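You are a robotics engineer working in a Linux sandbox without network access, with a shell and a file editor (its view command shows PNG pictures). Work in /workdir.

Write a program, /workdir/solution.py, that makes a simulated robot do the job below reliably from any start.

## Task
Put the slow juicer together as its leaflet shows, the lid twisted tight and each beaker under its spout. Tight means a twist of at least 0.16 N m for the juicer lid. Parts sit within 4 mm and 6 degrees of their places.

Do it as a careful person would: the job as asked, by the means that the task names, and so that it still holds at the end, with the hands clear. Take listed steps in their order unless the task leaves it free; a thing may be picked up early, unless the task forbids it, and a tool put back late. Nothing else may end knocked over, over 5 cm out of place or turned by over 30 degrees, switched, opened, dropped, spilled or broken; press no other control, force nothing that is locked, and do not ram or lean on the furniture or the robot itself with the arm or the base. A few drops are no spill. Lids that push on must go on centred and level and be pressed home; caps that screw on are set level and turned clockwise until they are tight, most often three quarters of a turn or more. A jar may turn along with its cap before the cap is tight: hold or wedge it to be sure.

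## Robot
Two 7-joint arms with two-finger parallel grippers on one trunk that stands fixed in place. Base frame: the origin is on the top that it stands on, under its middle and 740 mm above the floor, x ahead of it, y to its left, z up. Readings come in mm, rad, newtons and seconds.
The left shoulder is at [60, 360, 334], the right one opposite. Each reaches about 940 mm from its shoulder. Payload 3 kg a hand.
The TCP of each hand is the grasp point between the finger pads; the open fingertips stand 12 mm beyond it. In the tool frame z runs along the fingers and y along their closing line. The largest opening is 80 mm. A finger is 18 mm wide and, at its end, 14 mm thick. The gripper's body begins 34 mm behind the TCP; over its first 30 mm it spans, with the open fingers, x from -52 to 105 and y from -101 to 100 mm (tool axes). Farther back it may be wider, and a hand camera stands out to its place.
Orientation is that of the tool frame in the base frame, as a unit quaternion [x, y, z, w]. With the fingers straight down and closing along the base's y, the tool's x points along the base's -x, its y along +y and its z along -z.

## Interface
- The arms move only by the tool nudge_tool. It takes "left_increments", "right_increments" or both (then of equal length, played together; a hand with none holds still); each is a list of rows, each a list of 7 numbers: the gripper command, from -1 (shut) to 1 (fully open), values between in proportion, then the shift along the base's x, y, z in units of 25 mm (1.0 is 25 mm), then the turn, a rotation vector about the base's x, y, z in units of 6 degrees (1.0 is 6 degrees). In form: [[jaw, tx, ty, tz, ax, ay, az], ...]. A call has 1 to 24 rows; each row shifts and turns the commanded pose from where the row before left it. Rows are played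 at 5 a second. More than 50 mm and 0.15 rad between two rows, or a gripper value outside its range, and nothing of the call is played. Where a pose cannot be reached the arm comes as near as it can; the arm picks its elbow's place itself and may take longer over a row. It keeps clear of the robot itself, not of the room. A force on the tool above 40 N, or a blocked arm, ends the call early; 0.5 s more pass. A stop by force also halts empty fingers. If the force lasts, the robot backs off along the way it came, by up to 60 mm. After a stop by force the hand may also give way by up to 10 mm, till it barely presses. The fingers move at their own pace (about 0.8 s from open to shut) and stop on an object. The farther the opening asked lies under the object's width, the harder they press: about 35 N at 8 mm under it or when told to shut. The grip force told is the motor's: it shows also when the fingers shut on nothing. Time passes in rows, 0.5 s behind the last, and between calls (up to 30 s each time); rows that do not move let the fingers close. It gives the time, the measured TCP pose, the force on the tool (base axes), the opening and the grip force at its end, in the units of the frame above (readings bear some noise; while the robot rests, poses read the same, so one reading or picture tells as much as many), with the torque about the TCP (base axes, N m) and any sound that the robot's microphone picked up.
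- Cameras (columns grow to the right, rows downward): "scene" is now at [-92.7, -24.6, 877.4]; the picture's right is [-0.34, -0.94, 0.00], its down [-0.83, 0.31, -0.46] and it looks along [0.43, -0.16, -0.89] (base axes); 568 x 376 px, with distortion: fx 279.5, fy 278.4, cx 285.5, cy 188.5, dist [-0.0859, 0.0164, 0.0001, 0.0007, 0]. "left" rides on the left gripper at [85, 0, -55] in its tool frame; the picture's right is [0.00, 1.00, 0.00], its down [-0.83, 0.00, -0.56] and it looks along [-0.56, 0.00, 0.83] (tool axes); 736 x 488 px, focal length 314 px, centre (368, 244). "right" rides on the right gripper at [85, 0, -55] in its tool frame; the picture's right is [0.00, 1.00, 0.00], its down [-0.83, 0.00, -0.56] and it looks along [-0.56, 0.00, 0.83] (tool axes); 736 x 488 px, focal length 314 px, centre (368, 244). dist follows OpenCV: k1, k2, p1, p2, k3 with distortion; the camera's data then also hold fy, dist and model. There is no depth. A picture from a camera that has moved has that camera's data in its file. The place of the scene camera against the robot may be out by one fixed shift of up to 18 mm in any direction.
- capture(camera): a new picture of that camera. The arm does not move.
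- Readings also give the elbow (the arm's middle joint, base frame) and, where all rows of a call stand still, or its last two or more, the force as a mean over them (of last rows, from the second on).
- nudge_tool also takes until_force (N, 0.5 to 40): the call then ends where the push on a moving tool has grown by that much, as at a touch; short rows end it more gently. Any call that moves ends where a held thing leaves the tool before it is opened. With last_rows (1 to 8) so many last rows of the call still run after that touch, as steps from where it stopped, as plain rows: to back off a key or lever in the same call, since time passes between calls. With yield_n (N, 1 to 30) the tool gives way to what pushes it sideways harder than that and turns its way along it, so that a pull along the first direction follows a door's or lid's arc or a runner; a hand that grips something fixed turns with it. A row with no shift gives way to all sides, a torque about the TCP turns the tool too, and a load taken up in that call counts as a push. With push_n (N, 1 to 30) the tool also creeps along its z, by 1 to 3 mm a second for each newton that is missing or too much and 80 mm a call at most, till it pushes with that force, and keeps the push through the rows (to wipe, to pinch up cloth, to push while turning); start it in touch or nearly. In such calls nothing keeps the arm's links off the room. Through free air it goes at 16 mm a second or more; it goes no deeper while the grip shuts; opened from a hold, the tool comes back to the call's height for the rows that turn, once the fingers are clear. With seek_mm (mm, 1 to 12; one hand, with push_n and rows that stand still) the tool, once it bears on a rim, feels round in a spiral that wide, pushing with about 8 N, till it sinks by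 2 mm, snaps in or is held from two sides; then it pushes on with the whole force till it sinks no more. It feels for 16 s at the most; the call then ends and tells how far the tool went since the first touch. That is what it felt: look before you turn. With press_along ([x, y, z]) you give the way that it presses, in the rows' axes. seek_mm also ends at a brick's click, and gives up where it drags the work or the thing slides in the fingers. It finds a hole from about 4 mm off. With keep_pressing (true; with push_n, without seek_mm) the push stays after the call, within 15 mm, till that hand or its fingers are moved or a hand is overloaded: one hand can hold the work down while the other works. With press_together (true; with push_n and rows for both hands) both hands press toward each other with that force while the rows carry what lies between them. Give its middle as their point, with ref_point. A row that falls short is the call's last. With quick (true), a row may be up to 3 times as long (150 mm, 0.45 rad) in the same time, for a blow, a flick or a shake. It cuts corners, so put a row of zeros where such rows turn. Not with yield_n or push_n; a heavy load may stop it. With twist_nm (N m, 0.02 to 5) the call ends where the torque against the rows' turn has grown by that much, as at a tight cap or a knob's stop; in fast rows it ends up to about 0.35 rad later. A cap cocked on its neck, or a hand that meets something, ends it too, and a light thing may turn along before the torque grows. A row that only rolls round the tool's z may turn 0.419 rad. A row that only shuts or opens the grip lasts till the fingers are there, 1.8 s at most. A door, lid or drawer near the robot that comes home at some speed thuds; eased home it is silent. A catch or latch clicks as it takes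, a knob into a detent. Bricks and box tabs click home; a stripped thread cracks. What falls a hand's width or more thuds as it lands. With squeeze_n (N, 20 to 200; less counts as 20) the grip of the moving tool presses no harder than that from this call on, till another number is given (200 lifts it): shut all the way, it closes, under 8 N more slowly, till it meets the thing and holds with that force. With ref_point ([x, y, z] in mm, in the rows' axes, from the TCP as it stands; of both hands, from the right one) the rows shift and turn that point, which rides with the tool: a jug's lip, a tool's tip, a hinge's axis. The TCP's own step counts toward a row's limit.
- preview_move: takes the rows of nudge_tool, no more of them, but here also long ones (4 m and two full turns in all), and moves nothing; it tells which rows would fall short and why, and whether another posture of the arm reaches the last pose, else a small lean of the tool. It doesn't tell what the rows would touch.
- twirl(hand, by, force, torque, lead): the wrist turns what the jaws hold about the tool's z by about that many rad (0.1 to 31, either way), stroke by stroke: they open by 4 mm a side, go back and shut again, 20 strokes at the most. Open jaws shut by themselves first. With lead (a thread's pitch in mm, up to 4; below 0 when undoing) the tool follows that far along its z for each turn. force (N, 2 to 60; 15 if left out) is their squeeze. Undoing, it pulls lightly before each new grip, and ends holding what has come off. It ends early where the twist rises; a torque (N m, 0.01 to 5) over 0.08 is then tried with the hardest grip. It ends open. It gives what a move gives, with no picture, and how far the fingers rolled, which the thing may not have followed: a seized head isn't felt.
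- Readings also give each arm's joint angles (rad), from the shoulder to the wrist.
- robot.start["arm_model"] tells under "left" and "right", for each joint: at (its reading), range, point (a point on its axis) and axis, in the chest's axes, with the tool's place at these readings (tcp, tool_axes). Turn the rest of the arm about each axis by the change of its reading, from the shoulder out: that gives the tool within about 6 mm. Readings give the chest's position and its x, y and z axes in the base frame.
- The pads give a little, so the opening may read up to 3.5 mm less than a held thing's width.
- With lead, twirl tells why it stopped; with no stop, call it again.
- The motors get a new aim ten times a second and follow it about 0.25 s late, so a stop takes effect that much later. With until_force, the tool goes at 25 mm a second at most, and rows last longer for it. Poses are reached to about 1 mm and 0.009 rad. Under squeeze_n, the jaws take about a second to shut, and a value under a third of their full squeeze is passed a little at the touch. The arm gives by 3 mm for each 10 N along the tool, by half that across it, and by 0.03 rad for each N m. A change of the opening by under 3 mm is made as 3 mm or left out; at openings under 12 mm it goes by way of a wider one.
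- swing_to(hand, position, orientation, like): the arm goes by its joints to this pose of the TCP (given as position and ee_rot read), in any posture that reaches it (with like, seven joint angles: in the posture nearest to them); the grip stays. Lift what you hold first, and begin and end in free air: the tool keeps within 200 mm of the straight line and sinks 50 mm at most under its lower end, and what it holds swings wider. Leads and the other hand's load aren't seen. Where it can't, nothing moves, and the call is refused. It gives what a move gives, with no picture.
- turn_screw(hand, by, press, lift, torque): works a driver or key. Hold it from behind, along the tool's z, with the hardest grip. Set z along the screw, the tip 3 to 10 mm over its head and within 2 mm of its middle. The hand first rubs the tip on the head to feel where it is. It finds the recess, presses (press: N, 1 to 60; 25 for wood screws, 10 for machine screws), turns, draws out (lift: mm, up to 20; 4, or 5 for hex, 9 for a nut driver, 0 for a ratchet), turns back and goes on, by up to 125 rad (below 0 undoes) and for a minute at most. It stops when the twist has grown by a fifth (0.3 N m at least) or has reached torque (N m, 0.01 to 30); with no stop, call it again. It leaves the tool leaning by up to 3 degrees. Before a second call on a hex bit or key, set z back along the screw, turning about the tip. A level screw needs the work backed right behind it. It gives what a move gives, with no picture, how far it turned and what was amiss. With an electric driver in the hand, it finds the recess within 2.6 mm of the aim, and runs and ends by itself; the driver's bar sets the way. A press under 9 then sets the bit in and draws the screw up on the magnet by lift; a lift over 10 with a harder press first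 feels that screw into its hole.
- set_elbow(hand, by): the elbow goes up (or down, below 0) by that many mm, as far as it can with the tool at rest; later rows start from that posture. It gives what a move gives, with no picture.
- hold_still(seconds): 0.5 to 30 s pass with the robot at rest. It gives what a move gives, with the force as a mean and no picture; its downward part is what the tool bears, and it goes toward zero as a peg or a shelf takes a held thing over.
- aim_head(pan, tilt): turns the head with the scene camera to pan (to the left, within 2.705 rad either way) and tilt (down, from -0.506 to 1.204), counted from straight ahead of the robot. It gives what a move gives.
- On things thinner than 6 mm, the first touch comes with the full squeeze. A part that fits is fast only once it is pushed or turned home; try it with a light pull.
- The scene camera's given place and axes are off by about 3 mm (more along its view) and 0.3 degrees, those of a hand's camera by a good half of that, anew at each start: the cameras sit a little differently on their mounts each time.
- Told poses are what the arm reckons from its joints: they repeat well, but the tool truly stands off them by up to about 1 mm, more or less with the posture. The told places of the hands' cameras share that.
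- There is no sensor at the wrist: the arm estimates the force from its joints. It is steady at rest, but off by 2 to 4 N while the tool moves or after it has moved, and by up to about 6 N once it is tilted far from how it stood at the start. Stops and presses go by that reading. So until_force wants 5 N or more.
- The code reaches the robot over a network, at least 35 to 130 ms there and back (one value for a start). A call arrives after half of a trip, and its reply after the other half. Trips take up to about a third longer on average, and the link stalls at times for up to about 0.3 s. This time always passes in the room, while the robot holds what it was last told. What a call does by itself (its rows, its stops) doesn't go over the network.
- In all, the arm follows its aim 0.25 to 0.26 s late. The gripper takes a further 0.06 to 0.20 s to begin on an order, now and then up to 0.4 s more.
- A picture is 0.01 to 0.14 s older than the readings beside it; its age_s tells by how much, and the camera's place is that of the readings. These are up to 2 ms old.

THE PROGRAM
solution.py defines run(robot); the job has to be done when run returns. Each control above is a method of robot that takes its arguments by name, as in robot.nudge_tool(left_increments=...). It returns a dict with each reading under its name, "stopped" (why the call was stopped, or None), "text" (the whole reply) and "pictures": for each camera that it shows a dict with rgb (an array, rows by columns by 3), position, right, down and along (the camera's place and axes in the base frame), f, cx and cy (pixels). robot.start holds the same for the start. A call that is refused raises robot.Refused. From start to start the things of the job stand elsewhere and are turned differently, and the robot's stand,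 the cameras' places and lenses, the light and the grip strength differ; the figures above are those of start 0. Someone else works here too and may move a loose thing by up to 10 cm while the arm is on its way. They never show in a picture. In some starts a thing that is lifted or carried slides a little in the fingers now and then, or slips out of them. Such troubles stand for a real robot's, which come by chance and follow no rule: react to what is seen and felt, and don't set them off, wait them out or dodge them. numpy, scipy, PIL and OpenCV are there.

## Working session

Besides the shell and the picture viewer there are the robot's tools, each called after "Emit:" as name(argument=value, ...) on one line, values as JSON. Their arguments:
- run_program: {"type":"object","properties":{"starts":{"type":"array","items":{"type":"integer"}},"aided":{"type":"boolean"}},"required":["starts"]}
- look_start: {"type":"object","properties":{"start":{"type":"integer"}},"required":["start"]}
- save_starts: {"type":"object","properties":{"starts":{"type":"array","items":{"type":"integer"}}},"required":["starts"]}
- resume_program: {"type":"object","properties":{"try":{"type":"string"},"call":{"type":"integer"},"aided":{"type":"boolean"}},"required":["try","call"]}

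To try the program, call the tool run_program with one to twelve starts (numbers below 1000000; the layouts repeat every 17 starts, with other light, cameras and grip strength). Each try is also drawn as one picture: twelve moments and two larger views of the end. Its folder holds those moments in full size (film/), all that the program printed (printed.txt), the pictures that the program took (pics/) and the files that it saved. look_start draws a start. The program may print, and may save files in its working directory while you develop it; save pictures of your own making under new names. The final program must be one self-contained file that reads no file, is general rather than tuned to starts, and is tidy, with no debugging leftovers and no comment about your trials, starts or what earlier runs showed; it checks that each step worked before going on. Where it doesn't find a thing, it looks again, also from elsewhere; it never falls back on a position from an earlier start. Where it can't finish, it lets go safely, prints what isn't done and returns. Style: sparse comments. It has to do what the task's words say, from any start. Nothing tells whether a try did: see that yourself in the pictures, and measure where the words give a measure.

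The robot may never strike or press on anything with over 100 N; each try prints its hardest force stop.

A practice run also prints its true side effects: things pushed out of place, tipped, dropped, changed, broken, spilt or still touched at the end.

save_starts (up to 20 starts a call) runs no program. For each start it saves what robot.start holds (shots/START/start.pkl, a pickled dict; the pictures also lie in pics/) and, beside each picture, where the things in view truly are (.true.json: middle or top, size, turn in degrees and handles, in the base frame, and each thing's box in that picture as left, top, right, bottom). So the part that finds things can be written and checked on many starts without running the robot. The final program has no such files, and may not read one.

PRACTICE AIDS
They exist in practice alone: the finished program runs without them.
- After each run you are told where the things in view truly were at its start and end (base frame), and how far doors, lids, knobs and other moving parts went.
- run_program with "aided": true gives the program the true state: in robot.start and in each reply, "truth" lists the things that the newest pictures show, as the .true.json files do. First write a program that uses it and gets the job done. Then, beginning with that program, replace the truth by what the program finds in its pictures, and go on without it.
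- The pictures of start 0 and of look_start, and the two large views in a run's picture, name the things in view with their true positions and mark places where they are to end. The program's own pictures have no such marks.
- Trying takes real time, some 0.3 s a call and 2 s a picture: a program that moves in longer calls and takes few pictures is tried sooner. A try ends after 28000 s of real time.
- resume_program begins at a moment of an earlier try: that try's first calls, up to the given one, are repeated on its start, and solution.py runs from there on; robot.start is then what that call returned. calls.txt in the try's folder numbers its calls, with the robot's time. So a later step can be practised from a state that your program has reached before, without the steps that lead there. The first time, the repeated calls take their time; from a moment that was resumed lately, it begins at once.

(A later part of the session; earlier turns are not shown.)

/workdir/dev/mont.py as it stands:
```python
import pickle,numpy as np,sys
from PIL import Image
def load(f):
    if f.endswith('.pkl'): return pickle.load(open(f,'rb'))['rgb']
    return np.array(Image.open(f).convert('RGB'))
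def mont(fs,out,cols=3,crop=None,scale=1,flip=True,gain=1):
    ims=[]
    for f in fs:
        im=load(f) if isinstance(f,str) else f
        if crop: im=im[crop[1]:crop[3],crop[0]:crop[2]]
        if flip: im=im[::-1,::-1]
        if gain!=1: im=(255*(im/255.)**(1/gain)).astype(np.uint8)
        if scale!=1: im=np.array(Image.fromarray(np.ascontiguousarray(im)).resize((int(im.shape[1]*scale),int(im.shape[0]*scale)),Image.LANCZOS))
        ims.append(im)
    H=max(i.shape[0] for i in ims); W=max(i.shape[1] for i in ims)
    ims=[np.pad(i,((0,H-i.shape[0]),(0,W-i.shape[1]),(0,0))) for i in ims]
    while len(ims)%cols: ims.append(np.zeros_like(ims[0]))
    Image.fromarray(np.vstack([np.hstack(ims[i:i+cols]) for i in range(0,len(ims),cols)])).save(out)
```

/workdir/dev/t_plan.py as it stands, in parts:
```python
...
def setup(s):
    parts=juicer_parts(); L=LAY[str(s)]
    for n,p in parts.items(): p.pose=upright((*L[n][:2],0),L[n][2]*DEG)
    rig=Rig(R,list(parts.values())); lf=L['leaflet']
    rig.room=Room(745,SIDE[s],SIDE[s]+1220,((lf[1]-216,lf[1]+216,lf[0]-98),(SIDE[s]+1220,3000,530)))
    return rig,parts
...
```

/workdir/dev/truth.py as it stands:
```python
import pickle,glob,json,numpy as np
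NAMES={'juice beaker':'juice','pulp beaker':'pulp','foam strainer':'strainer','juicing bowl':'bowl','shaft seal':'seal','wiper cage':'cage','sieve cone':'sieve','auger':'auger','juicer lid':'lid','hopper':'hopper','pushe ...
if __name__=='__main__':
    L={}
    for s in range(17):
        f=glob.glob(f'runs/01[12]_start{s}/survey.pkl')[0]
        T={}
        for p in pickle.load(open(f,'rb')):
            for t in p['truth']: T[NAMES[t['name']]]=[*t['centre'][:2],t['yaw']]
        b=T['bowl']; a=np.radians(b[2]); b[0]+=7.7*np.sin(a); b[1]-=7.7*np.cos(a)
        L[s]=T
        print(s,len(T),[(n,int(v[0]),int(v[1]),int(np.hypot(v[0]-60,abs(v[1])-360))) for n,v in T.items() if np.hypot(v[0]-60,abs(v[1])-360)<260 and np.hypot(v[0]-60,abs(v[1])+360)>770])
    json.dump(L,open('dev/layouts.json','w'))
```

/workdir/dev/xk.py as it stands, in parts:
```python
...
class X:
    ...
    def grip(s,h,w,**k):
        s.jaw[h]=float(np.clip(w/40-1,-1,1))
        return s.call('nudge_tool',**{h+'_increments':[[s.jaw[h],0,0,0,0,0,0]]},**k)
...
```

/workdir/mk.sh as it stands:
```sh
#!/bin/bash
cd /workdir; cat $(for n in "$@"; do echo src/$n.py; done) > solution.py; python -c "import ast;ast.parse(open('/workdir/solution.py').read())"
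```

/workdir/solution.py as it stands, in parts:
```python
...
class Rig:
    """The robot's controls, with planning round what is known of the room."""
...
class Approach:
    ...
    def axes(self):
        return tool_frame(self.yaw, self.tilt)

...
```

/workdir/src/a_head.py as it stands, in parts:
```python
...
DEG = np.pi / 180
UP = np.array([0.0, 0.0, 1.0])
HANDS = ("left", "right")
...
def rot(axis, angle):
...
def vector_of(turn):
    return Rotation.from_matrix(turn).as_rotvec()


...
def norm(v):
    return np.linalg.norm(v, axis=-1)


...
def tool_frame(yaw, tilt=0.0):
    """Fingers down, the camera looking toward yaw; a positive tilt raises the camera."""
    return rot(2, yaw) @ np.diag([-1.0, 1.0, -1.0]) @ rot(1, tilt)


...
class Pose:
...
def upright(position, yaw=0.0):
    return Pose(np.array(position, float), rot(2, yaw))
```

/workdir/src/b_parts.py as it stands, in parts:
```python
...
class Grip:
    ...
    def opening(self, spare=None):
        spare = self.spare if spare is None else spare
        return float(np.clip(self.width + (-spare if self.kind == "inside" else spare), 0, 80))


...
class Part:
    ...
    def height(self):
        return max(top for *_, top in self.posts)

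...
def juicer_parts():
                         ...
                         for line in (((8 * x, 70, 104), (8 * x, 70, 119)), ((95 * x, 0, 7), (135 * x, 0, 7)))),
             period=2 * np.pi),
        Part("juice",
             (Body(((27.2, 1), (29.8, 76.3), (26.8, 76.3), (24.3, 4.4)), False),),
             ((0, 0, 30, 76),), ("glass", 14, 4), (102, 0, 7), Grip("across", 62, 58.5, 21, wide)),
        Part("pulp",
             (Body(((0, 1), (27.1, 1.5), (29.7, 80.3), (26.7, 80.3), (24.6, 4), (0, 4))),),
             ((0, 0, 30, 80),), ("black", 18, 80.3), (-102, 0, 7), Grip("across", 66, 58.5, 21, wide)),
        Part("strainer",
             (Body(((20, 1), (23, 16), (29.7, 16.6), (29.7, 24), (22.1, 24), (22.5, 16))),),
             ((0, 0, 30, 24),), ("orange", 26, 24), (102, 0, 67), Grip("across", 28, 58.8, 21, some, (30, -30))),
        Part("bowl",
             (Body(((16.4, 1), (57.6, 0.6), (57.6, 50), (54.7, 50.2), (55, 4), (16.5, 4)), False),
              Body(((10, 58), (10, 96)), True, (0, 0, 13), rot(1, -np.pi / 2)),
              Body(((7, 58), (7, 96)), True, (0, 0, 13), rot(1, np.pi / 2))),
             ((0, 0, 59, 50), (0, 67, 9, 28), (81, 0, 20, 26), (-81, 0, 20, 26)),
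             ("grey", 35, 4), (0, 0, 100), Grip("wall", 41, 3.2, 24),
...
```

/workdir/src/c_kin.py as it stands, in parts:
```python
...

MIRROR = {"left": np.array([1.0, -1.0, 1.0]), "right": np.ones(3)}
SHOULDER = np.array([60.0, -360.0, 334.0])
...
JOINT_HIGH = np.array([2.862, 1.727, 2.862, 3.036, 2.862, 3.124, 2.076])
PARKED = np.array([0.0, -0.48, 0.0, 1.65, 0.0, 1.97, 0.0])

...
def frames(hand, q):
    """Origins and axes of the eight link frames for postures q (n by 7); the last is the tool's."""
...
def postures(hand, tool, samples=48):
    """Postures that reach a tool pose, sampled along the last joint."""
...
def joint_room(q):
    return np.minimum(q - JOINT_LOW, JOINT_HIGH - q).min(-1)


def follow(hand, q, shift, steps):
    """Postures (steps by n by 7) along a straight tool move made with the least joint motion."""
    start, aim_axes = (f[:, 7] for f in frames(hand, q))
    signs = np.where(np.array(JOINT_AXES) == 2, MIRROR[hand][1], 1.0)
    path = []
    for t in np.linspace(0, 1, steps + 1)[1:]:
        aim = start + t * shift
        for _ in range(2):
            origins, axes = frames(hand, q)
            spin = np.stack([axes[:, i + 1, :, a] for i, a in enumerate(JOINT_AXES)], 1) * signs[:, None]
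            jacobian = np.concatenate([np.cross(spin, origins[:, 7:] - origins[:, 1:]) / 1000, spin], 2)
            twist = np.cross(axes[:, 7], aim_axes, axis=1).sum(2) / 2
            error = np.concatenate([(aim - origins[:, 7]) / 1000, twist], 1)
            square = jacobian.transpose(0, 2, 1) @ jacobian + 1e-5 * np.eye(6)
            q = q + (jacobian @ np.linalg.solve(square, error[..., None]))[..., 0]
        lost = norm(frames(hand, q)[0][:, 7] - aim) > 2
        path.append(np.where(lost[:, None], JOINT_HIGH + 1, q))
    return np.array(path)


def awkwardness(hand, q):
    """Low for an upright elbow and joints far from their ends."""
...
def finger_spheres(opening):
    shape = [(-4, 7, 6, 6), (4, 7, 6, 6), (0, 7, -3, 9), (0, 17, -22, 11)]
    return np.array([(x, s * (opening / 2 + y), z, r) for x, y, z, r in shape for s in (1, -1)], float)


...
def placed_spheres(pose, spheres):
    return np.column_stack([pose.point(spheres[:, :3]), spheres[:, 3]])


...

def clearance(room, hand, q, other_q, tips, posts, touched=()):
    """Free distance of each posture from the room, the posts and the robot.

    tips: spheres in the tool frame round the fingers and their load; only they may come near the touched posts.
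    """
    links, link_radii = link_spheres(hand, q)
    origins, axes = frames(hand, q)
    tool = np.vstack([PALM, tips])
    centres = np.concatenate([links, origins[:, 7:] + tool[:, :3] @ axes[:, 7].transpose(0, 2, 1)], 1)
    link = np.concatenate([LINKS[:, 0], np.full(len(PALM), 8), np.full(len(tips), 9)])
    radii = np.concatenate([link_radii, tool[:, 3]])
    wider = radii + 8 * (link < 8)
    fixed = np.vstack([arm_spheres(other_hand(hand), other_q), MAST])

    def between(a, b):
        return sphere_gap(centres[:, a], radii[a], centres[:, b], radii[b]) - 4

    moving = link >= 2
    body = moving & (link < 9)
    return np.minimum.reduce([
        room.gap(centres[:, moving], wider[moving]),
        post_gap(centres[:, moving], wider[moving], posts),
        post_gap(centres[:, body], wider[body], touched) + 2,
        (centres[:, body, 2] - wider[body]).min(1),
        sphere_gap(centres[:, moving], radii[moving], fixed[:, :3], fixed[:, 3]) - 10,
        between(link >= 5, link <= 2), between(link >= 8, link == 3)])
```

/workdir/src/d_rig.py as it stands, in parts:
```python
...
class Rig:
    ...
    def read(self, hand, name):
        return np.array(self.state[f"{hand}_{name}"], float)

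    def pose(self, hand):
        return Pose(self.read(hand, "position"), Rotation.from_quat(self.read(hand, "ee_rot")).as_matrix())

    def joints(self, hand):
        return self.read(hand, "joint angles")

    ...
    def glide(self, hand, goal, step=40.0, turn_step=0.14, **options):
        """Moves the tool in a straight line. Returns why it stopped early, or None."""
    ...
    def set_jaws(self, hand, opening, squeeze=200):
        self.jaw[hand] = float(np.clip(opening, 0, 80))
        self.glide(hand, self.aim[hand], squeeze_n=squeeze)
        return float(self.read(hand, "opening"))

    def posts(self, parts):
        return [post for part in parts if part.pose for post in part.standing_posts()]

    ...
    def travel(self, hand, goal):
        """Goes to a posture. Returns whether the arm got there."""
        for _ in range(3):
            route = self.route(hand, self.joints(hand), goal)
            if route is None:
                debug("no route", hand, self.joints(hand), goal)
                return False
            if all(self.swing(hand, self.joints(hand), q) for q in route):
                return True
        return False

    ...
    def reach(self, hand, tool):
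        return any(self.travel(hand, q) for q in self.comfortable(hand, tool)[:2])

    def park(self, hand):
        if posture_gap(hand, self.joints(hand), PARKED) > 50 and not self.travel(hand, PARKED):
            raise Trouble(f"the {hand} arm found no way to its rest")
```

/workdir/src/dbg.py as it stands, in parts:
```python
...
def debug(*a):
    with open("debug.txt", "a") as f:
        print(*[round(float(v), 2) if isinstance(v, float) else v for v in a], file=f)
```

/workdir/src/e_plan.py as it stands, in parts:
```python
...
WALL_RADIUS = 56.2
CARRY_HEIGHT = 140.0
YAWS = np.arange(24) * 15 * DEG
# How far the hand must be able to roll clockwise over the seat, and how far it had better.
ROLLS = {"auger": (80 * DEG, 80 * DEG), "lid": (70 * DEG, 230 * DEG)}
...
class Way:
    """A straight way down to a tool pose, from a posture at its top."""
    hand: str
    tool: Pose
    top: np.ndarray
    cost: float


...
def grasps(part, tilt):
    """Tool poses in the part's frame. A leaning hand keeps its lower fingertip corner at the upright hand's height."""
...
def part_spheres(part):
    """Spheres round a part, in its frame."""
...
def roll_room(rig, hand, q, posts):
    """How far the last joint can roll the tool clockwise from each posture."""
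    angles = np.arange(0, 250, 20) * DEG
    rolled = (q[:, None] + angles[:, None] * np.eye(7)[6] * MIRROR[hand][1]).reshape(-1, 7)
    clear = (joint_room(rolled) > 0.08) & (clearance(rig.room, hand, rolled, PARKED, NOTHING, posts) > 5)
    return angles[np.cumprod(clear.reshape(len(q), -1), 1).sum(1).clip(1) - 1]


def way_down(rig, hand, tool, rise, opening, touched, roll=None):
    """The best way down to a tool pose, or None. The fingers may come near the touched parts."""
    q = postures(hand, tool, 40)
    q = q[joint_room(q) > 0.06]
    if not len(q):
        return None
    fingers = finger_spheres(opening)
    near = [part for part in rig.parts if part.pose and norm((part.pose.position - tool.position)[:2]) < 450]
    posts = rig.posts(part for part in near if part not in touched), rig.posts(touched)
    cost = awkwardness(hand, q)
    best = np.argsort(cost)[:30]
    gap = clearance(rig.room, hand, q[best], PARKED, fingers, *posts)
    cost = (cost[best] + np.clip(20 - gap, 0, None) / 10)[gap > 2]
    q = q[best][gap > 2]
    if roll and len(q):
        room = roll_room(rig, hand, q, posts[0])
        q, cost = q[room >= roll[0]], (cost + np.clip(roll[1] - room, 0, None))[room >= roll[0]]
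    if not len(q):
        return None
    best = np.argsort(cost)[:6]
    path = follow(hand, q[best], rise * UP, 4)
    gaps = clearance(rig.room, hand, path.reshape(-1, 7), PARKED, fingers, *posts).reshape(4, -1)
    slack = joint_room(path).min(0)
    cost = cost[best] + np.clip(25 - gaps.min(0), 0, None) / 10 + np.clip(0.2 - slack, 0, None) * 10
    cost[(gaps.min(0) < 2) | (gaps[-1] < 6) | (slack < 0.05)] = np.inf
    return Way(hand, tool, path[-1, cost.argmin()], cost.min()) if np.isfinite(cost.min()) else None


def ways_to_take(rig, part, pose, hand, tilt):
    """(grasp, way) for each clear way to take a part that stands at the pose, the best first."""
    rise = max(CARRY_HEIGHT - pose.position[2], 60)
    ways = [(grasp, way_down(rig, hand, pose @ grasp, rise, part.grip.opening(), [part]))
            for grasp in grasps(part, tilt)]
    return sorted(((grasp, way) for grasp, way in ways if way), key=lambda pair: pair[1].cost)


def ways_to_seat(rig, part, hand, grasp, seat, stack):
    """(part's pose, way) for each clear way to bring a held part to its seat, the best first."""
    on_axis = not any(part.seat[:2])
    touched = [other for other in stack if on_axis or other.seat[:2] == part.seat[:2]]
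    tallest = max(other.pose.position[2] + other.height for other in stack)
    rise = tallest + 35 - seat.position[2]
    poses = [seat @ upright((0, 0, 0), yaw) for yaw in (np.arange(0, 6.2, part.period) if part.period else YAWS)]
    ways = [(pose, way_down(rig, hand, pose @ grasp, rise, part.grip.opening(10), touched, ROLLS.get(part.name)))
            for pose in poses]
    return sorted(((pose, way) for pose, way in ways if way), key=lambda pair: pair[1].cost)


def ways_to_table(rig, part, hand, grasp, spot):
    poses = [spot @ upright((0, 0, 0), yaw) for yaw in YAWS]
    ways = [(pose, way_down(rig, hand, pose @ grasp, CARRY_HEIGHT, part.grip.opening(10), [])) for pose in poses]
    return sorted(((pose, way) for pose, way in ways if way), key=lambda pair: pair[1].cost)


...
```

```bash
cd /workdir && cat > dev/t_why.py <<'E'
__name__='x'; exec(open('dev/t_plan.py').read())
src=open('src/c_kin.py').read(); exec(src[src.index('def clearance'):].replace('def clearance','def terms').replace('np.minimum.reduce([','np.array(['))
for s,n in ((3,'hopper'),(5,'hopper'),(14,'hopper'),(16,'hopper'),(1,'cage'),(7,'sieve'),(16,'strainer')):
    rig,parts=setup(s); p=parts[n]; seen=False
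    for m,o in list(parts.items())[1:]:
        if m==n: break
        o.pose=parts['base'].pose@upright(o.seat)
    for hand in HANDS:
      for tilt in (0,10,-10,20,-20,30,-30,45,-45):
        best=None;cnt=0
        for g in grasps(p,tilt*DEG):
            q=postures(hand,p.pose@g,60); q=q[joint_room(q)>.02]
            if not len(q): continue
            cnt+=len(q)
            T=terms(rig.room,hand,q,PARKED,finger_spheres(p.grip.opening()),rig.posts(o for o in rig.parts if o is not p),rig.posts([p]))
            sc=np.minimum(T.min(0),joint_room(q)*200); k=sc.argmax()
            if best is None or sc[k]>best[0]: best=sc[k],q[k],T[:,k],(p.pose@g).yaw/DEG
        if best and (tilt==0 or best[0]>0): print(s,n,hand,tilt,cnt,'%.0f'%best[0],best[1],best[2].round().clip(-99,99))
E
python dev/t_why.py
```

```text
3 hopper right 0 1574 22 [-1.86 -0.98  1.98  2.85  1.77  0.89 -0.15] [99. 90. 22. 56. 99. 88. 99.]
3 hopper right 10 1645 21 [-2.62 -0.33  2.44  2.86  0.88  0.31 -0.74] [99. 76. 21. 55. 99. 87. 99.]
3 hopper right -10 1557 21 [-1.37  0.31  0.64  2.88 -0.75  0.25 -2.29] [64. 91. 21. 46. 99. 42. 99.]
3 hopper right 20 1454 18 [-0.14  0.24 -0.25  2.81  0.07  0.45 -0.15] [94. 77. 18. 51. 99. 93. 99.]
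3 hopper right -20 1292 18 [-0.82  0.24  0.3   2.81 -0.12  0.45 -2.97] [91. 84. 18. 29. 99. 93. 99.]
3 hopper right 30 1286 13 [-1.1   0.29  0.47  2.77  0.42  0.55  0.33] [23. 99. 13. 41. 99. 99. 99.]
3 hopper right -30 1181 11 [-1.11  0.35  0.55  2.69 -0.25  0.7  -2.87] [74. 88. 13. 11. 99. 99. 99.]
3 hopper right 45 1117 4 [-2.61 -0.74  2.02  2.86  1.85  1.43  0.14] [27. 99.  4. 23. 99. 87. 99.]
5 hopper left 10 106 21 [ 1.19  1.32 -0.06  0.74  0.27  1.05  1.69] [67. 40. 21. 55. 79. 99. 99.]
5 hopper left -10 130 21 [ 0.98  1.22  0.33  1.01 -0.28  0.8  -0.45] [99. 67. 21. 46. 92. 99. 99.]
5 hopper left 20 140 18 [ 1.31  1.14 -0.13  1.14 -0.24  0.65 -2.09] [61. 99. 18. 51. 44. 99. 99.]
5 hopper left -20 177 18 [ 1.26  1.29 -0.01  0.82 -0.39  1.01  1.59] [47. 50. 18. 29. 27. 99. 99.]
5 hopper left 30 179 13 [ 0.67  1.33  0.73  1.11 -0.3   0.69  1.98] [94. 69. 13. 41. 99. 99. 99.]
5 hopper left -30 213 11 [-2.5  -1.36 -2.36  1.11 -0.39  0.7  -1.12] [98. 60. 13. 11. 99. 99. 99.]
5 hopper left 45 356 4 [ 1.08  1.33 -0.08  0.8   0.98  1.13  1.2 ] [87. 34.  4. 23. 99. 99. 99.]
5 hopper right 0 1522 22 [-1.64 -0.79  2.03  2.81  1.68  0.7  -1.03] [50. 99. 22. 56. 99. 94. 99.]
5 hopper right 10 1745 21 [ 0.8   0.48 -0.97  2.86 -1.22 -0.25 -0.83] [50. 89. 21. 55. 99. 31. 99.]
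5 hopper right -10 1663 21 [-1.53 -1.3   1.88  2.77  1.73  1.37 -3.36] [49. 92. 21. 46. 49. 98. 99.]
5 hopper right 20 1515 18 [ 0.04  0.25 -0.09  2.78 -0.29  0.45 -0.15] [53. 99. 18. 51. 99. 97. 99.]
5 hopper right -20 1397 18 [ 1.52  1.01 -1.22  2.9   2.05  1.19 -2.39] [29. 99. 18. 29. 90. 78. 99.]
5 hopper right 30 1360 13 [-1.7  -1.11  1.95  2.55  1.11  1.25 -0.93] [54. 67. 13. 41. 99. 99. 99.]
5 hopper right -30 1243 11 [ 0.13  0.28 -0.09  2.72 -0.68  0.61 -3.36] [69. 60. 13. 11. 99. 99. 99.]
5 hopper right 45 1163 4 [ 0.35  0.33 -0.12  2.71 -1.09  0.79 -0.15] [99. 58.  4. 23. 99. 99. 99.]
14 hopper left 10 81 21 [ 0.88  1.4   0.83  0.92 -0.95  0.95 -3.06] [69. 46. 21. 55. 36. 99. 99.]
14 hopper left -10 105 21 [ 1.19  1.44  0.25  0.53 -0.08  1.13 -1.32] [81. 66. 21. 46. 26. 99. 99.]
14 hopper left 20 122 18 [ 1.26  1.34 -0.06  0.73  0.47  1.04  1.59] [87. 82. 18. 51. 37. 99. 99.]
14 hopper left -20 163 18 [ 0.97  1.42  0.64  0.74 -0.33  1.02 -1.32] [87. 51. 18. 29. 63. 99. 99.]
14 hopper left 30 158 13 [ 0.94  1.18  0.43  1.31 -0.63  0.25 -3.06] [99. 71. 13. 41. 30. 99. 99.]
14 hopper left -30 203 11 [-2.27 -1.44 -2.39  0.81 -0.27  0.96 -1.42] [92. 30. 13. 11. 86. 99. 99.]
14 hopper left 45 290 4 [-2.17 -1.22 -2.76  1.12  0.66  0.65  1.4 ] [99. 42.  4. 23. 74. 99. 99.]
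14 hopper right 0 1101 22 [-0.24  0.35  0.13  2.71  2.69 -0.1  -1.03] [64. 66. 22. 56. 99. 44. 99.]
14 hopper right 10 1229 21 [ 0.4   0.44 -0.62  2.67 -2.67 -0.18  1.4 ] [28. 68. 21. 55. 99. 48. 99.]
14 hopper right -10 1223 21 [-0.03  0.27 -0.29  2.81 -2.63  0.07 -2.97] [24. 89. 21. 46. 99. 61. 99.]
14 hopper right 20 1121 18 [-0.83  0.22  0.53  2.9   2.4   0.24 -0.15] [30. 99. 18. 51. 99. 49. 99.]
14 hopper right -20 1050 18 [-1.61 -0.87  2.01  2.89  1.3   0.83  1.88] [75. 46. 18. 29. 99. 83. 99.]
14 hopper right 30 930 13 [ 1.22  0.72 -1.07  2.76 -2.29 -0.14  0.91] [99. 71. 13. 41. 99. 36. 99.]
14 hopper right -30 876 11 [-1.43 -1.39  1.97  2.77  1.36  1.39  1.88] [78. 43. 13. 11. 17. 98. 99.]
14 hopper right 45 966 4 [-0.39  0.32  0.38  2.78 -0.89  0.92  0.04] [69. 42.  4. 23. 99. 80. 99.]
16 hopper right 0 1987 22 [-2.34 -1.17  1.97  2.9   1.86  1.09 -0.64] [34. 99. 22. 56. 99. 79. 99.]
16 hopper right 10 1545 7 [-2.35  0.44  0.97  2.87 -1.82  0.5  -0.54] [ 7. 99. 21. 55. 99. 20. 99.]
16 hopper right -10 1484 21 [-2.3  -1.05  2.06  2.9   1.86  0.78  0.23] [22. 99. 21. 46. 99. 81. 99.]
16 hopper right 20 1209 18 [ 0.88  1.02 -0.97  2.89  1.86  0.56 -2.77] [20. 99. 18. 51. 99. 81. 99.]
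16 hopper right -20 1101 18 [ 0.42  0.6  -0.91  2.83  2.6   0.3  -1.51] [47. 99. 18. 29. 99. 34. 99.]
16 hopper right 30 1092 13 [-1.81 -1.5   2.26  2.91  1.88  0.94 -2.39] [33. 63. 13. 41. 92. 78. 99.]
16 hopper right -30 1009 11 [-1.9  -1.33  2.35  2.95  2.34  0.67 -0.06] [73. 64. 13. 11. 99. 40. 99.]
16 hopper right 45 978 4 [-2.54 -0.7   2.2   2.92 -2.72  0.51  0.91] [53. 99.  4. 23. 99. 12. 99.]
1 cage left 0 568 23 [-0.67  0.12  0.36  2.92  2.74 -0.11  1.11] [99. 99. 36. 92. 99. 39. 99.]
1 cage left 10 544 28 [-0.51  0.23  0.37  2.86  2.54 -0.28 -2.97] [99. 99. 35. 91. 99. 28. 99.]
1 cage left -10 562 35 [-0.62  0.25  0.39  2.83  2.65 -0.29  0.23] [99. 99. 35. 82. 99. 50. 99.]
1 cage left 20 409 30 [-1.55  0.49  0.89  2.73  2.71 -0.42 -2.09] [99. 99. 31. 87. 99. 37. 99.]
1 cage left -20 433 30 [-0.25  0.35  0.13  2.73  2.7  -0.42  0.04] [99. 99. 32. 65. 99. 38. 99.]
1 cage left 30 329 18 [ 1.56  1.57 -1.28  2.94  1.44  1.84 -0.93] [99. 88. 23. 77. 53. 29. 99.]
1 cage left -30 290 14 [ 0.75  0.65 -0.89  2.66 -2.78 -0.5  -1.03] [99. 99. 27. 47. 99. 25. 99.]
1 cage left 45 581 13 [-2.52  1.59  1.23  2.77 -1.21  1.86  1.11] [99. 99. 13. 59. 99. 28. 99.]
1 cage left -45 494 16 [-2.11  0.77  1.25  2.83 -0.83  1.25 -2.48] [99. 99. 16. 18. 99. 31. 99.]
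1 cage right 20 135 9 [ 0.96  1.39  0.83  0.83 -0.56  1.03  1.98] [99. 99. 31. 87.  9. 99. 99.]
1 cage right -20 159 11 [ 0.93  1.44  0.96  0.82 -0.7   1.06 -1.12] [99. 99. 32. 65. 11. 99. 99.]
1 cage right 30 156 19 [ 0.8   1.54  1.17  0.9  -0.79  1.02  1.98] [99. 73. 23. 77. 19. 99. 99.]
1 cage right -30 195 19 [ 1.01  1.27  0.56  0.94 -0.02  0.9  -1.42] [99. 99. 27. 47. 19. 99. 99.]
1 cage right 45 266 13 [-2.37 -1.47 -2.15  0.98 -0.27  0.87  1.69] [60. 75. 13. 59. 31. 99. 99.]
1 cage right -45 313 16 [ 1.35  1.23 -0.18  0.92  1.11  1.08 -1.9 ] [99. 99. 16. 18. 31. 99. 99.]
7 sieve right 0 369 9 [-0.66  0.06 -0.81  2.97 -2.81 -0.13 -0.64] [99. 99. 35. 99. 99.  9. 99.]
7 sieve right 10 335 9 [-1.33  0.17  0.36  2.88  2.71 -0.29 -3.06] [96. 99. 34. 99. 99.  9. 99.]
7 sieve right -10 396 32 [-2.19  0.26  0.98  2.88  2.68 -0.31  0.91] [77. 99. 34. 93. 99. 34. 99.]
7 sieve right 20 304 15 [-1.26  0.31  0.34  2.78  2.67 -0.45 -2.97] [81. 99. 31. 98. 99. 15. 99.]
7 sieve right -20 338 26 [-1.21  0.3   0.29  2.78  2.7  -0.45  0.14] [80. 99. 31. 76. 99. 35. 99.]
7 sieve right 30 171 8 [-1.86  0.42  0.08  2.69 -2.8  -0.54 -3.06] [79. 99. 25. 88. 99. 24. 99.]
7 sieve right -30 182 8 [-0.05  0.6  -0.9   2.7  -2.8  -0.53 -0.93] [86. 99. 26. 58. 99. 22. 99.]
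7 sieve right 45 400 15 [ 0.43  1.54 -1.31  2.83  1.26  2.03 -0.83] [56. 66. 15. 70. 99. 39. 99.]
7 sieve right -45 331 15 [ 0.3   0.28 -1.37  2.95  0.32  0.97 -3.45] [71. 99. 15. 29. 99. 55. 99.]
16 strainer left 0 215 10 [ 1.08  0.23  0.13  2.98 -2.73  0.07 -0.25] [99. 16. 40. 62. 89. 10. 99.]
16 strainer left -10 430 16 [ 1.47  0.34 -0.19  2.85 -2.73 -0.14 -0.45] [99. 16. 39. 52. 68. 18. 99.]
16 strainer left 20 413 1 [ 1.21  0.44 -0.17  2.79 -2.58 -0.3  -3.45] [99. 16. 36. 57. 63.  1. 99.]
16 strainer left -20 504 8 [-1.52 -0.47  2.82  2.73 -2.7  -0.34 -0.45] [99.  8. 36. 35. 62. 30. 99.]
16 strainer left 30 300 6 [ 1.19  0.57 -0.14  2.66 -2.67 -0.47 -3.36] [99.  6. 32. 47. 57. 11. 99.]
16 strainer left 45 492 0 [ 0.53  0.27  0.64  2.97 -0.06  0.73  0.23] [99.  0. 25. 29. 36. 28. 99.]
16 strainer right 0 578 -32 [ 1.77  0.64 -0.2   2.04  0.26  0.48  0.33] [ 99.   4.  40.  62. -32.  99.  99.]
16 strainer right -10 598 5 [ 2.8   1.62 -1.36  2.05  1.87  1.33 -1.12] [99. 16. 39. 52.  5. 99. 99.]
16 strainer right -20 732 8 [ 0.25  1.47  1.22  2.11 -1.87  0.92  0.62] [99.  8. 36. 35.  8. 99. 99.]
16 strainer right 30 1048 5 [ 1.17  0.89  0.16  1.66 -2.34 -0.48 -1.8 ] [99.  6. 32. 47.  5. 99. 99.]
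16 strainer right -30 995 1 [ 0.88  0.75  0.65  2.1  -1.86  0.56  1.98] [99.  1. 32. 17.  2. 99. 99.]
16 strainer right 45 928 0 [-2.64 -1.12 -2.3   1.9  -2.69 -0.   -1.71] [99.  0. 25. 29. 22. 99. 99.]
```

```bash
cd /workdir && python - <<'E'
s=open('src/e_plan.py').read()
s=s.replace("""    cost = awkwardness(hand, q)
    best = np.argsort(cost)[:30]
""","""    # The elbow folds most where the wrist passes the shoulder's height.
    wrist = frames(hand, q)[0][:, 6] - SHOULDER * MIRROR[hand]
    nearest = norm(wrist + (-wrist[:, 2:]).clip(0, rise) * UP)
    cost = awkwardness(hand, q) + np.clip(FOLDED + 30 - nearest, 0, None) / 10
    best = np.argsort(cost)[:30]
""")
s=s.replace("best = np.argsort(cost)[:6]","best = np.argsort(cost)[:10]")
open('src/e_plan.py','w').write(s)
s=open('src/c_kin.py').read()
s=s.replace("PARKED =","FOLDED = 205.0\nPARKED =")
open('src/c_kin.py','w').write(s)
E
python - <<'E'
exec(open('/workdir/dev/lib.py').read())
for q4 in (2.8,2.9,2.95,3.0,3.036): print(q4, norm(frames('right',np.array([[0,0,0,q4,0,0,0.]]))[0][0,6]-SHOULDER))
E
(python dev/t_plan.py 0 1 2 3 4 5 6 7 8 > /tmp/a.txt 2>&1 & python dev/t_plan.py 9 10 11 12 13 14 15 16 > /tmp/b.txt 2>&1; wait); cat /tmp/a.txt /tmp/b.txt
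```

```text
2.8 289.4401104601155
2.9 257.16739755165304
2.95 240.90328509015038
3.0 224.59037106679196
3.036 212.83371018598174
0 8s  strainer:r-15/2.2/2.0 seal:l0/4.2/2.5 sieve:l-15/1.3/0.7 auger:RELAY r45/2.0[ 106. -511.]>[420.  46.] auger:l0/0.7/0.8
1 7s  pulp:l-15/2.2/0.6 cage:NONE[201. 439.]
2 7s  pulp:r-15/1.3/1.0 cage:r-15/1.8/0.6 pusher:l15/1.4/0.5
3 25s  juice:RELAY r-15/1.0[133. 184.]>[300.  58.] juice:l15/0.7/3.6 strainer:RELAY r30/1.4[221. 432.]>[300.  58.] strainer:l0/0.8/2.6 auger:RELAY l-30/1.2[ 195. -393.]>[390.  28.] auger:l0/0.7/0.5 hopper:NONE[ 314. -484.]
4 7s  strainer:r15/2.2/0.7
5 12s  juice:RELAY l0/0.5[445. 549.]>[ 450. -122.] juice:r0/0.6/1.8 pulp:l-15/1.3/0.9
6 11s  pulp:r15/1.2/4.2 seal:RELAY r-30/2.8[ 96. 233.]>[390. -12.] seal:l0/0.9/2.5 sieve:l-15/1.6/0.8 auger:RELAY r45/4.1[  85. -496.]>[390. -12.] auger:l0/0.7/0.9
7 7s  sieve:NONE[ 100. -499.] pusher:l-30/2.2/0.5
8 11s  strainer:r-15/1.8/1.7 cage:r-15/1.0/0.5 auger:RELAY l-15/1.3[ 259. -431.]>[240.  86.] auger:l0/1.7/0.6
9 7s  pulp:l-15/1.6/0.8 pusher:l15/1.4/0.4
10 7s  strainer:r-15/1.1/1.3
11 12s  strainer:l15/2.0/0.9 seal:RELAY r-30/3.6[ 99. 243.]>[390.  16.] seal:l0/0.9/2.4 auger:RELAY r30/0.6[ 277. -498.]>[390.  16.] auger:l0/0.7/0.7
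12 11s  strainer:r-15/1.9/2.0 sieve:l-15/0.9/0.7 auger:RELAY r30/1.0[ 275. -476.]>[330.  44.] auger:l0/0.6/0.8
13 10s  pulp:RELAY r0/1.6[244. 341.]>[300. -14.] pulp:l0/0.7/1.7 seal:r0/1.1/4.2 sieve:l-15/2.9/0.7 pusher:r15/2.2/0.3
14 7s  pulp:l30/1.3/1.0 strainer:r-15/1.1/0.7 hopper:NONE[ 277. -419.]
15 8s  seal:l0/2.8/2.5 cage:r-15/0.9/0.4 sieve:l-15/1.8/0.7
16 6s  strainer:NONE[ 70. 227.] hopper:NONE[ 188. -597.]
```

```bash
cd /workdir && sed -i 's/^FOLDED = 205.0/FOLDED = 225.0/' src/c_kin.py && cat > dev/t_why2.py <<'E'
__name__='x'; exec(open('dev/t_plan.py').read())
src=open('src/c_kin.py').read(); exec(src[src.index('def clearance'):].replace('def clearance','def terms').replace('np.minimum.reduce([','np.array(['))
for s,n,hand in ((3,'hopper','right'),(14,'hopper','right')):
    rig,parts=setup(s); p=parts[n]
    for m,o in list(parts.items())[1:]:
        if m==n: break
        o.pose=parts['base'].pose@upright(o.seat)
    print(len(ways_to_take(rig,p,p.pose,hand,0.)))
    for g in list(grasps(p,0))[::3]:
        q=postures(hand,p.pose@g,40); q=q[joint_room(q)>.06]
        if not len(q): continue
        q=q[np.argsort(awkwardness(hand,q))[:1]]
        path=np.vstack([q,follow(hand,q,140*UP,4)[:,0]])
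        T=terms(rig.room,hand,path,PARKED,finger_spheres(p.grip.opening()),rig.posts(o for o in rig.parts if o is not p),rig.posts([p]))
        print(q[0],path[:,3],T.min(0).round(),T.argmin(0))
E
python dev/t_why2.py
```

```text
0
[-0.45  0.29 -0.26  2.9  -1.09 -0.08 -2.18] [2.9  4.04 4.04 3.05 3.04] [ 22. -99. -99.  50.  56.] [2 5 5 5 5]
[-0.32  0.29  0.15  2.87  1.27 -0.05  1.49] [2.87 3.03 4.04 3.05 3.04] [ 22.  58. -99.  34.  43.] [2 2 5 5 5]
[-0.08  0.29 -0.06  2.85  1.4   0.02  0.61] [2.85 4.04 4.04 3.06 3.05] [ 22. -99. -99.  45.  51.] [2 5 5 5 5]
[-0.24  0.29  0.08  2.86  1.33 -0.02 -0.13] [2.86 3.04 4.04 3.05 3.04] [ 22.  57. -99.  34.  43.] [2 2 5 5 5]
[-0.33  0.29  0.16  2.87  1.26 -0.05 -0.86] [2.87 3.03 4.04 3.05 3.04] [ 22.  58. -99.  35.  43.] [2 2 5 5 5]
[-0.12  0.29 -0.03  2.85  1.39  0.01 -1.74] [2.85 4.04 4.04 3.05 3.04] [ 22. -99. -99.  42.  49.] [2 5 5 5 5]
[-0.26  0.29  0.1   2.86  1.32 -0.03 -2.47] [2.86 3.04 4.04 3.05 3.04] [ 22.  58. -99.  34.  42.] [2 2 5 5 5]
[-0.43  0.28 -0.28  2.92 -1.03 -0.09 -1.45] [2.92 4.04 4.04 3.05 3.04] [ 22. -99. -99.  50.  56.] [2 5 5 5 5]
0
[ 0.09  0.29 -0.    2.85  2.06  0.   -0.71] [2.85 4.04 4.04 4.04 4.04] [ 22. -99. -99. -99. -99.] [2 5 5 5 5]
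[-0.01  0.3   0.07  2.83  2.13 -0.03 -1.59] [2.83 4.04 2.85 2.82 2.8 ] [ 22. -99.   3.  -7. -22.] [2 5 0 0 0]
[ 0.04  0.29  0.04  2.84  2.09 -0.01 -2.33] [2.84 4.04 4.04 4.04 4.04] [ 22. -99. -99. -99. -99.] [2 5 5 5 5]
[ 0.1   0.29 -0.01  2.85  2.05  0.   -3.06] [2.85 4.04 4.04 4.04 4.04] [ 22. -99. -99. -99. -99.] [2 5 5 5 5]
[-0.46  0.31 -0.11  2.81 -2.19 -0.04 -0.27] [2.81 4.04 2.8  2.76 2.74] [ 20. -99.  -2.  -8.  -8.] [0 5 0 0 0]
[ 0.08  0.29  0.01  2.85  2.06 -0.    1.64] [2.85 4.04 4.04 4.04 4.04] [ 22. -99. -99. -99. -99.] [2 5 5 5 5]
[-0.01  0.3   0.08  2.83  2.13 -0.03  0.76] [2.83 4.04 2.85 2.82 2.8 ] [ 22. -99.   2.  -9. -25.] [2 5 0 0 0]
[ 0.03  0.3   0.04  2.84  2.09 -0.01  0.02] [2.84 4.04 4.04 4.04 4.04] [ 22. -99. -99. -99. -99.] [2 5 5 5 5]
```

```bash
cd /workdir && python - <<'E'
s=open('src/e_plan.py').read()
s=s.replace('''    """A straight way down to a tool pose, from a posture at its top."""
    hand: str
    tool: Pose
    top: np.ndarray
    cost: float
''','''    """A way down to a tool pose from a posture at its top, which lies at offset from it; the last stretch is upright."""
    hand: str
    tool: Pose
    offset: np.ndarray
    top: np.ndarray
    cost: float
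''')
a=s.index("def way_down"); b=s.index("def ways_to_take")
s=s[:a]+'''def way_down(rig, hand, tool, rise, tips, touched, roll=None, slanted=False):
    """The best way down to a tool pose, or None. The tips may come near the touched parts."""
    q = postures(hand, tool, 40)
    q = q[joint_room(q) > 0.06]
    if not len(q):
        return None
    near = [part for part in rig.parts if part.pose and norm((part.pose.position - tool.position)[:2]) < 450]
    posts = rig.posts(part for part in near if part not in touched), rig.posts(touched)
    cost = awkwardness(hand, q)
    best = np.argsort(cost)[:40]
    gap = clearance(rig.room, hand, q[best], PARKED, tips[0], *posts)
    q, cost = q[best][gap > 2], (cost[best] + np.clip(20 - gap, 0, None) / 10)[gap > 2]
    if roll and len(q):
        room = roll_room(rig, hand, q, posts[0])
        q, cost = q[room >= roll[0]], (cost + np.clip(roll[1] - room, 0, None))[room >= roll[0]]
    if not len(q):
        return None
    best = np.argsort(cost)[:12]
    lower = follow(hand, q[best], UPRIGHT_STRETCH * UP, 2)
    # Close to its shoulder the arm cannot fold enough to rise straight.
    outward = (tool.position - SHOULDER * MIRROR[hand]) * (1, 1, 0)
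    slants = [(0, 0)] + ([(80, 0), (130, 0), (120, 1), (120, -1)] if slanted and norm(outward) < 340 else [])
    for length, turn in slants:
        offset = rise * UP + length * rot(2, turn) @ outward / norm(outward)
        path = np.concatenate([lower, follow(hand, lower[-1], offset - UPRIGHT_STRETCH * UP, 4)])
        gaps = clearance(rig.room, hand, path.reshape(-1, 7), PARKED, tips[length > 0], *posts).reshape(6, -1)
        slack, jump = joint_room(path).min(0), np.abs(np.diff(path, axis=0)).max((0, 2))
        total = (cost[best] + np.clip(25 - gaps.min(0), 0, None) / 10 + np.clip(0.2 - slack, 0, None) * 10
                 + np.clip(jump - 0.15, 0, None) * 6 + length / 200)
        total[(gaps.min(0) < 2) | (gaps[-1] < 6) | (slack < 0.04) | (jump > 0.5)] = np.inf
        if np.isfinite(total.min()):
            return Way(hand, tool, offset, path[-1, total.argmin()], total.min())
    return None


'''+s[b:]
s=s.replace('''    rise = max(CARRY_HEIGHT - pose.position[2], 60)
    ways = [(grasp, way_down(rig, hand, pose @ grasp, rise, part.grip.opening(), [part]))
            for grasp in grasps(part, tilt)]
''','''    rise, fingers, ways = max(CARRY_HEIGHT - pose.position[2], 70), finger_spheres(part.grip.opening()), []
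    for grasp in grasps(part, tilt):
        loaded = np.vstack([fingers, placed_spheres(grasp.inverse, part_spheres(part))])
        ways.append((grasp, way_down(rig, hand, pose @ grasp, rise, (fingers, loaded), [part], slanted=True)))
''')
s=s.replace("rise, part.grip.opening(10), touched, ROLLS.get(part.name)))","rise, [finger_spheres(part.grip.opening(10))], touched, ROLLS.get(part.name)))")
s=s.replace("CARRY_HEIGHT, part.grip.opening(10), []))","CARRY_HEIGHT, [finger_spheres(part.grip.opening(10))], []))")
s=s.replace("CARRY_HEIGHT = 140.0\n","CARRY_HEIGHT = 140.0\nUPRIGHT_STRETCH = 45.0\n")
s=s.replace("tips[length > 0]","tips[int(length > 0)]")
open('src/e_plan.py','w').write(s)
s=open('src/c_kin.py').read()
s=s.replace("FOLDED = 225.0\n","")
s=s.replace("        for _ in range(2):\n            origins","        for _ in range(3):\n            origins")
s=s.replace("1e-5 * np.eye(6)","1e-4 * np.eye(6)")
open('src/c_kin.py','w').write(s)
E
(python dev/t_plan.py 0 1 2 3 4 5 6 7 8 > /tmp/a.txt 2>&1 & python dev/t_plan.py 9 10 11 12 13 14 15 16 > /tmp/b.txt 2>&1; wait); cat /tmp/a.txt /tmp/b.txt
```

```text
0 15s  strainer:r-15/2.6/2.0 seal:l0/4.3/2.4 sieve:l-15/1.3/0.7 auger:RELAY r45/2.0[ 106. -511.]>[420.  46.] auger:l0/0.7/0.8
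1 14s  pulp:l-15/1.9/0.6 cage:NONE[201. 439.]
2 13s  pulp:r-15/1.3/1.2 cage:r-15/1.8/0.6 pusher:l15/1.4/0.5
3 41s  juice:RELAY r-15/1.0[133. 184.]>[300.  58.] juice:l15/0.7/4.2 strainer:RELAY r30/1.4[221. 432.]>[300.  58.] strainer:l0/0.8/2.8 auger:RELAY l-30/1.2[ 195. -393.]>[390.  28.] auger:l0/0.7/0.5 hopper:NONE[ 314. -484.]
4 13s  strainer:r15/2.2/0.7
5 18s  juice:RELAY l0/0.5[445. 549.]>[ 450. -122.] juice:r0/0.6/1.8 pulp:l-15/1.3/0.9 hopper:r0/5.3/0.5
6 20s  pulp:r15/1.2/4.5 seal:RELAY r-30/2.8[ 96. 233.]>[390. -12.] seal:l0/0.9/2.5 sieve:l-15/1.6/0.8 auger:RELAY r45/3.8[  85. -496.]>[390. -12.] auger:l0/0.7/0.9
7 11s  sieve:NONE[ 100. -499.] pusher:l-30/2.2/0.5
8 21s  strainer:r-15/1.8/1.7 cage:r-15/1.0/0.5 auger:RELAY l-15/1.3[ 259. -431.]>[240.  86.] auger:l0/1.8/0.6
9 15s  pulp:l-15/1.6/0.8 pusher:l15/1.4/0.4
10 12s  strainer:r-15/1.1/1.3
11 21s  strainer:l15/2.0/0.9 seal:RELAY r-30/3.6[ 99. 243.]>[390.  16.] seal:l0/0.9/2.3 auger:RELAY r30/0.6[ 277. -498.]>[390.  16.] auger:l0/0.7/0.7
12 21s  strainer:r-15/1.9/2.0 sieve:l-15/0.9/0.7 auger:RELAY r30/1.0[ 275. -476.]>[330.  44.] auger:l0/0.6/0.8
13 23s  pulp:RELAY r0/1.6[244. 341.]>[300. -14.] pulp:l0/0.7/1.8 seal:r0/1.1/4.2 sieve:l-15/3.1/0.7 pusher:r15/2.2/0.3
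14 15s  pulp:l30/1.3/1.2 strainer:r-15/1.1/0.7 hopper:NONE[ 277. -419.]
15 13s  seal:l0/3.3/2.4 cage:r-15/0.9/0.4 sieve:l-15/1.8/0.7
16 10s  strainer:NONE[ 70. 227.] seal:l0/3.2/2.3
```

```bash
cd /workdir && cat > src/x_t.py <<'E'

def run(robot):
    rig = Rig(robot, [])
    for h in sorted(HANDS, key=lambda h: -rig.pose(h).position[2]): rig.park(h)
    h = 'right'; rig.room.side = -780; rig.set_jaws(h, 10)
    debug([l for l in rig.state['text'].split('\n') if 'allow' in l], [(k, v) for k, v in rig.state.items() if 'allow' in k])
    # heights stay above all loose parts
    for xy, yaw, tilt in (((314, -484), 0, 0), ((314, -484), 150, 0), ((277, -419), 60, 0), ((130, -540), 250, 20), ((130, -540), 70, -20)):
        out = np.array([xy[0] - 60, xy[1] + 360, 0.]); out /= norm(out)
        low = Pose(np.array([*xy, 125.]), tool_frame(yaw * DEG, tilt * DEG)); top = Pose(low.position + 110 * out + 30 * UP, low.axes)
        if not rig.reach(h, top): debug('cannot', xy); continue
        debug('case', xy, yaw, tilt, rig.joints(h), 'low postures', len(postures(h, low)))
        for goal in (low, top):
            a = rig.aim[h].position; q0 = rig.joints(h)
            pred = follow(h, q0[None], goal.position - a, 4)[:, 0]
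            for k in range(4):
                g = Pose(a + (k + 1) / 4 * (goal.position - a), low.axes)
                st = rig.glide(h, g, step=15)
                debug('  ', rig.joints(h), pred[k], round(float(norm(rig.pose(h).position - g.position)), 1), round(float(norm(vector_of(rig.pose(h).axes @ g.axes.T))), 3), st and st[:60])
E
./mk.sh a_head dbg b_parts c_kin d_rig x_t
```

```text
(no output)
```

Emit:
run_program(starts=[10], aided=true)

```text
start 10: the program ran to its end; ended at 40 s after 30 calls; force stops 0; side effects: none; picture: runs/024_start10/film.png
truly, at the start (base frame, mm): juicer base middle [408.0, -181.0, 67.0], turned 90.0 degrees; juice beaker middle [433.0, 309.0, 38.0], turned 66.0 degrees; foam strainer middle [174.0, 237.0, 12.0], turned -49.0 degrees; pulp beaker middle [278.0, 295.0, 40.0], turned 151.0 degrees; shaft seal middle [224.0, -75.0, 5.0], turned -157.0 degrees; wiper cage middle [231.0, 90.0, 29.0], turned -116.0 degrees; pusher middle [252.0, -290.0, 41.0], turned 144.0 degrees; sieve cone middle [248.0, -195.0, 35.0], turned -93.0 degrees; auger middle [271.0, -559.0, 37.0], turned 160.0 degrees; juicing bowl middle [440.0, 90.0, 25.0], turned -90.0 degrees; hopper middle [538.0, -629.0, 18.0], turned 13.0 degrees; juicer lid middle [441.0, -464.0, 46.0], turned -167.0 degrees; juicer leaflet middle [621.0, 91.0, 133.0], turned -90.0 degrees
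truly, at the end (base frame, mm): juicer base middle [408.0, -181.0, 67.0], turned 90.0 degrees; juice beaker middle [433.0, 309.0, 38.0], turned 66.0 degrees; foam strainer middle [174.0, 237.0, 12.0], turned -49.0 degrees; pulp beaker middle [278.0, 295.0, 40.0], turned 151.0 degrees; shaft seal middle [224.0, -75.0, 5.0], turned -157.0 degrees; wiper cage middle [231.0, 90.0, 29.0], turned -116.0 degrees; pusher middle [252.0, -290.0, 41.0], turned 144.0 degrees; sieve cone middle [248.0, -195.0, 35.0], turned -93.0 degrees; auger middle [271.0, -559.0, 37.0], turned 160.0 degrees; juicing bowl middle [440.0, 90.0, 25.0], turned -90.0 degrees; hopper middle [538.0, -629.0, 18.0], turned 13.0 degrees; juicer lid middle [441.0, -464.0, 46.0], turned -167.0 degrees
```

```bash
cd /workdir && cat runs/024_start10/debug.txt
```

```text
["right joints allow a turn about the tool's z of: [2.269, -5.236]"] [("right joints allow a turn about the tool's z of", [2.269, -5.236])]
case (314, -484) 0 0 [ 0.01 -0.13 -0.48  2.74 -0.11  0.52 -0.38] low postures 22
   [-0.02 -0.18 -0.47  2.83 -0.17  0.48 -0.34] [-0.02 -0.18 -0.48  2.83 -0.17  0.48 -0.34] 0.5 0.01 None
   [-0.01 -0.24 -0.51  2.91 -0.26  0.45 -0.28] [-0.05 -0.23 -0.47  2.91 -0.23  0.45 -0.3 ] 0.4 0.0 None
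   [-0.07 -0.29 -0.49  3.   -0.33  0.43 -0.24] [-0.09 -0.29 -0.45  3.   -0.3   0.43 -0.26] 0.6 0.0 None
   [ 0.3  -0.49 -1.04  3.03 -0.89  0.55  0.13] [-0.14 -0.34 -0.44  3.08 -0.36  0.4  -0.23] 1.2 0.0 None
   [ 0.4  -0.45 -1.07  2.96 -0.8   0.56  0.08] [ 0.4  -0.45 -1.08  2.96 -0.81  0.56  0.09] 0.8 0.0 None
   [ 0.49 -0.4  -1.11  2.88 -0.71  0.56  0.04] [ 0.49 -0.4  -1.12  2.88 -0.73  0.57  0.05] 0.7 0.0 None
   [ 0.6  -0.36 -1.18  2.8  -0.64  0.58 -0.01] [ 0.59 -0.36 -1.18  2.8  -0.64  0.58 -0.  ] 1.5 0.0 None
   [ 0.7  -0.3  -1.25  2.72 -0.54  0.59 -0.07] [ 0.7  -0.31 -1.25  2.72 -0.55  0.59 -0.06] 0.8 0.0 None
case (314, -484) 150 0 [-0.18 -0.12 -0.28  2.75 -0.07  0.51 -3.02] low postures 22
   [-0.27 -0.17 -0.21  2.84 -0.07  0.47 -3.02] [-0.19 -0.17 -0.28  2.83 -0.1   0.47 -3.  ] 0.8 0.0 None
   [-0.28 -0.22 -0.21  2.92 -0.1   0.44 -3.  ] [-0.21 -0.22 -0.28  2.92 -0.14  0.44 -2.97] 0.4 0.0 None
   [-0.29 -0.27 -0.2   3.01 -0.14  0.41 -2.98] [-0.24 -0.27 -0.27  3.   -0.18  0.41 -2.95] 0.4 0.0 None
   [ 0.31 -0.49 -1.05  3.03 -0.9   0.55 -2.48] [-0.27 -0.32 -0.26  3.09 -0.22  0.38 -2.93] 1.1 0.0 None
   [ 0.41 -0.45 -1.09  2.96 -0.81  0.56 -2.53] [ 0.4  -0.45 -1.09  2.96 -0.81  0.56 -2.52] 0.3 0.0 None
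   [ 0.5  -0.4  -1.13  2.88 -0.72  0.57 -2.57] [ 0.5  -0.41 -1.13  2.88 -0.73  0.56 -2.56] 0.8 0.0 None
   [ 0.6  -0.36 -1.18  2.8  -0.64  0.58 -2.62] [ 0.6  -0.36 -1.19  2.8  -0.65  0.58 -2.61] 1.1 0.0 None
   [ 0.7  -0.31 -1.25  2.72 -0.55  0.59 -2.68] [ 0.71 -0.31 -1.26  2.72 -0.55  0.59 -2.67] 1.0 0.0 None
case (277, -419) 60 0 [-0.04 -0.29 -0.27  2.92 -0.15  0.5  -1.22] low postures 16
   [-0.07 -0.35 -0.26  3.01 -0.19  0.47 -1.2 ] [-0.06 -0.35 -0.26  3.01 -0.18  0.48 -1.2 ] 0.4 0.01 None
   [ 0.5  -0.62 -1.06  3.03 -0.95  0.68 -0.69] [-0.09 -0.41 -0.25  3.1  -0.22  0.46 -1.18] 0.5 0.01 None
   [ 0.52 -0.65 -1.09  3.03 -0.98  0.71 -0.67] [-0.13 -0.48 -0.24  3.18 -0.25  0.45 -1.17] 26.4 0.01 None
   [ 0.53 -0.66 -1.11  3.03 -1.    0.72 -0.66] [-0.17 -0.57 -0.23  3.27 -0.28  0.45 -1.17] 54.1 0.01 None
   [ 0.58 -0.64 -1.13  2.99 -0.96  0.71 -0.69] [ 0.58 -0.64 -1.13  2.99 -0.97  0.72 -0.67] 0.4 0.01 None
   [ 0.63 -0.62 -1.15  2.95 -0.93  0.71 -0.7 ] [ 0.63 -0.61 -1.14  2.95 -0.94  0.71 -0.68] 0.2 0.01 None
   [ 0.68 -0.59 -1.16  2.91 -0.89  0.71 -0.71] [ 0.68 -0.59 -1.16  2.91 -0.9   0.71 -0.69] 0.3 0.01 None
   [ 0.72 -0.57 -1.18  2.87 -0.86  0.71 -0.73] [ 0.73 -0.57 -1.18  2.87 -0.87  0.72 -0.71] 0.7 0.01 None
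cannot (130, -540)
cannot (130, -540)
```

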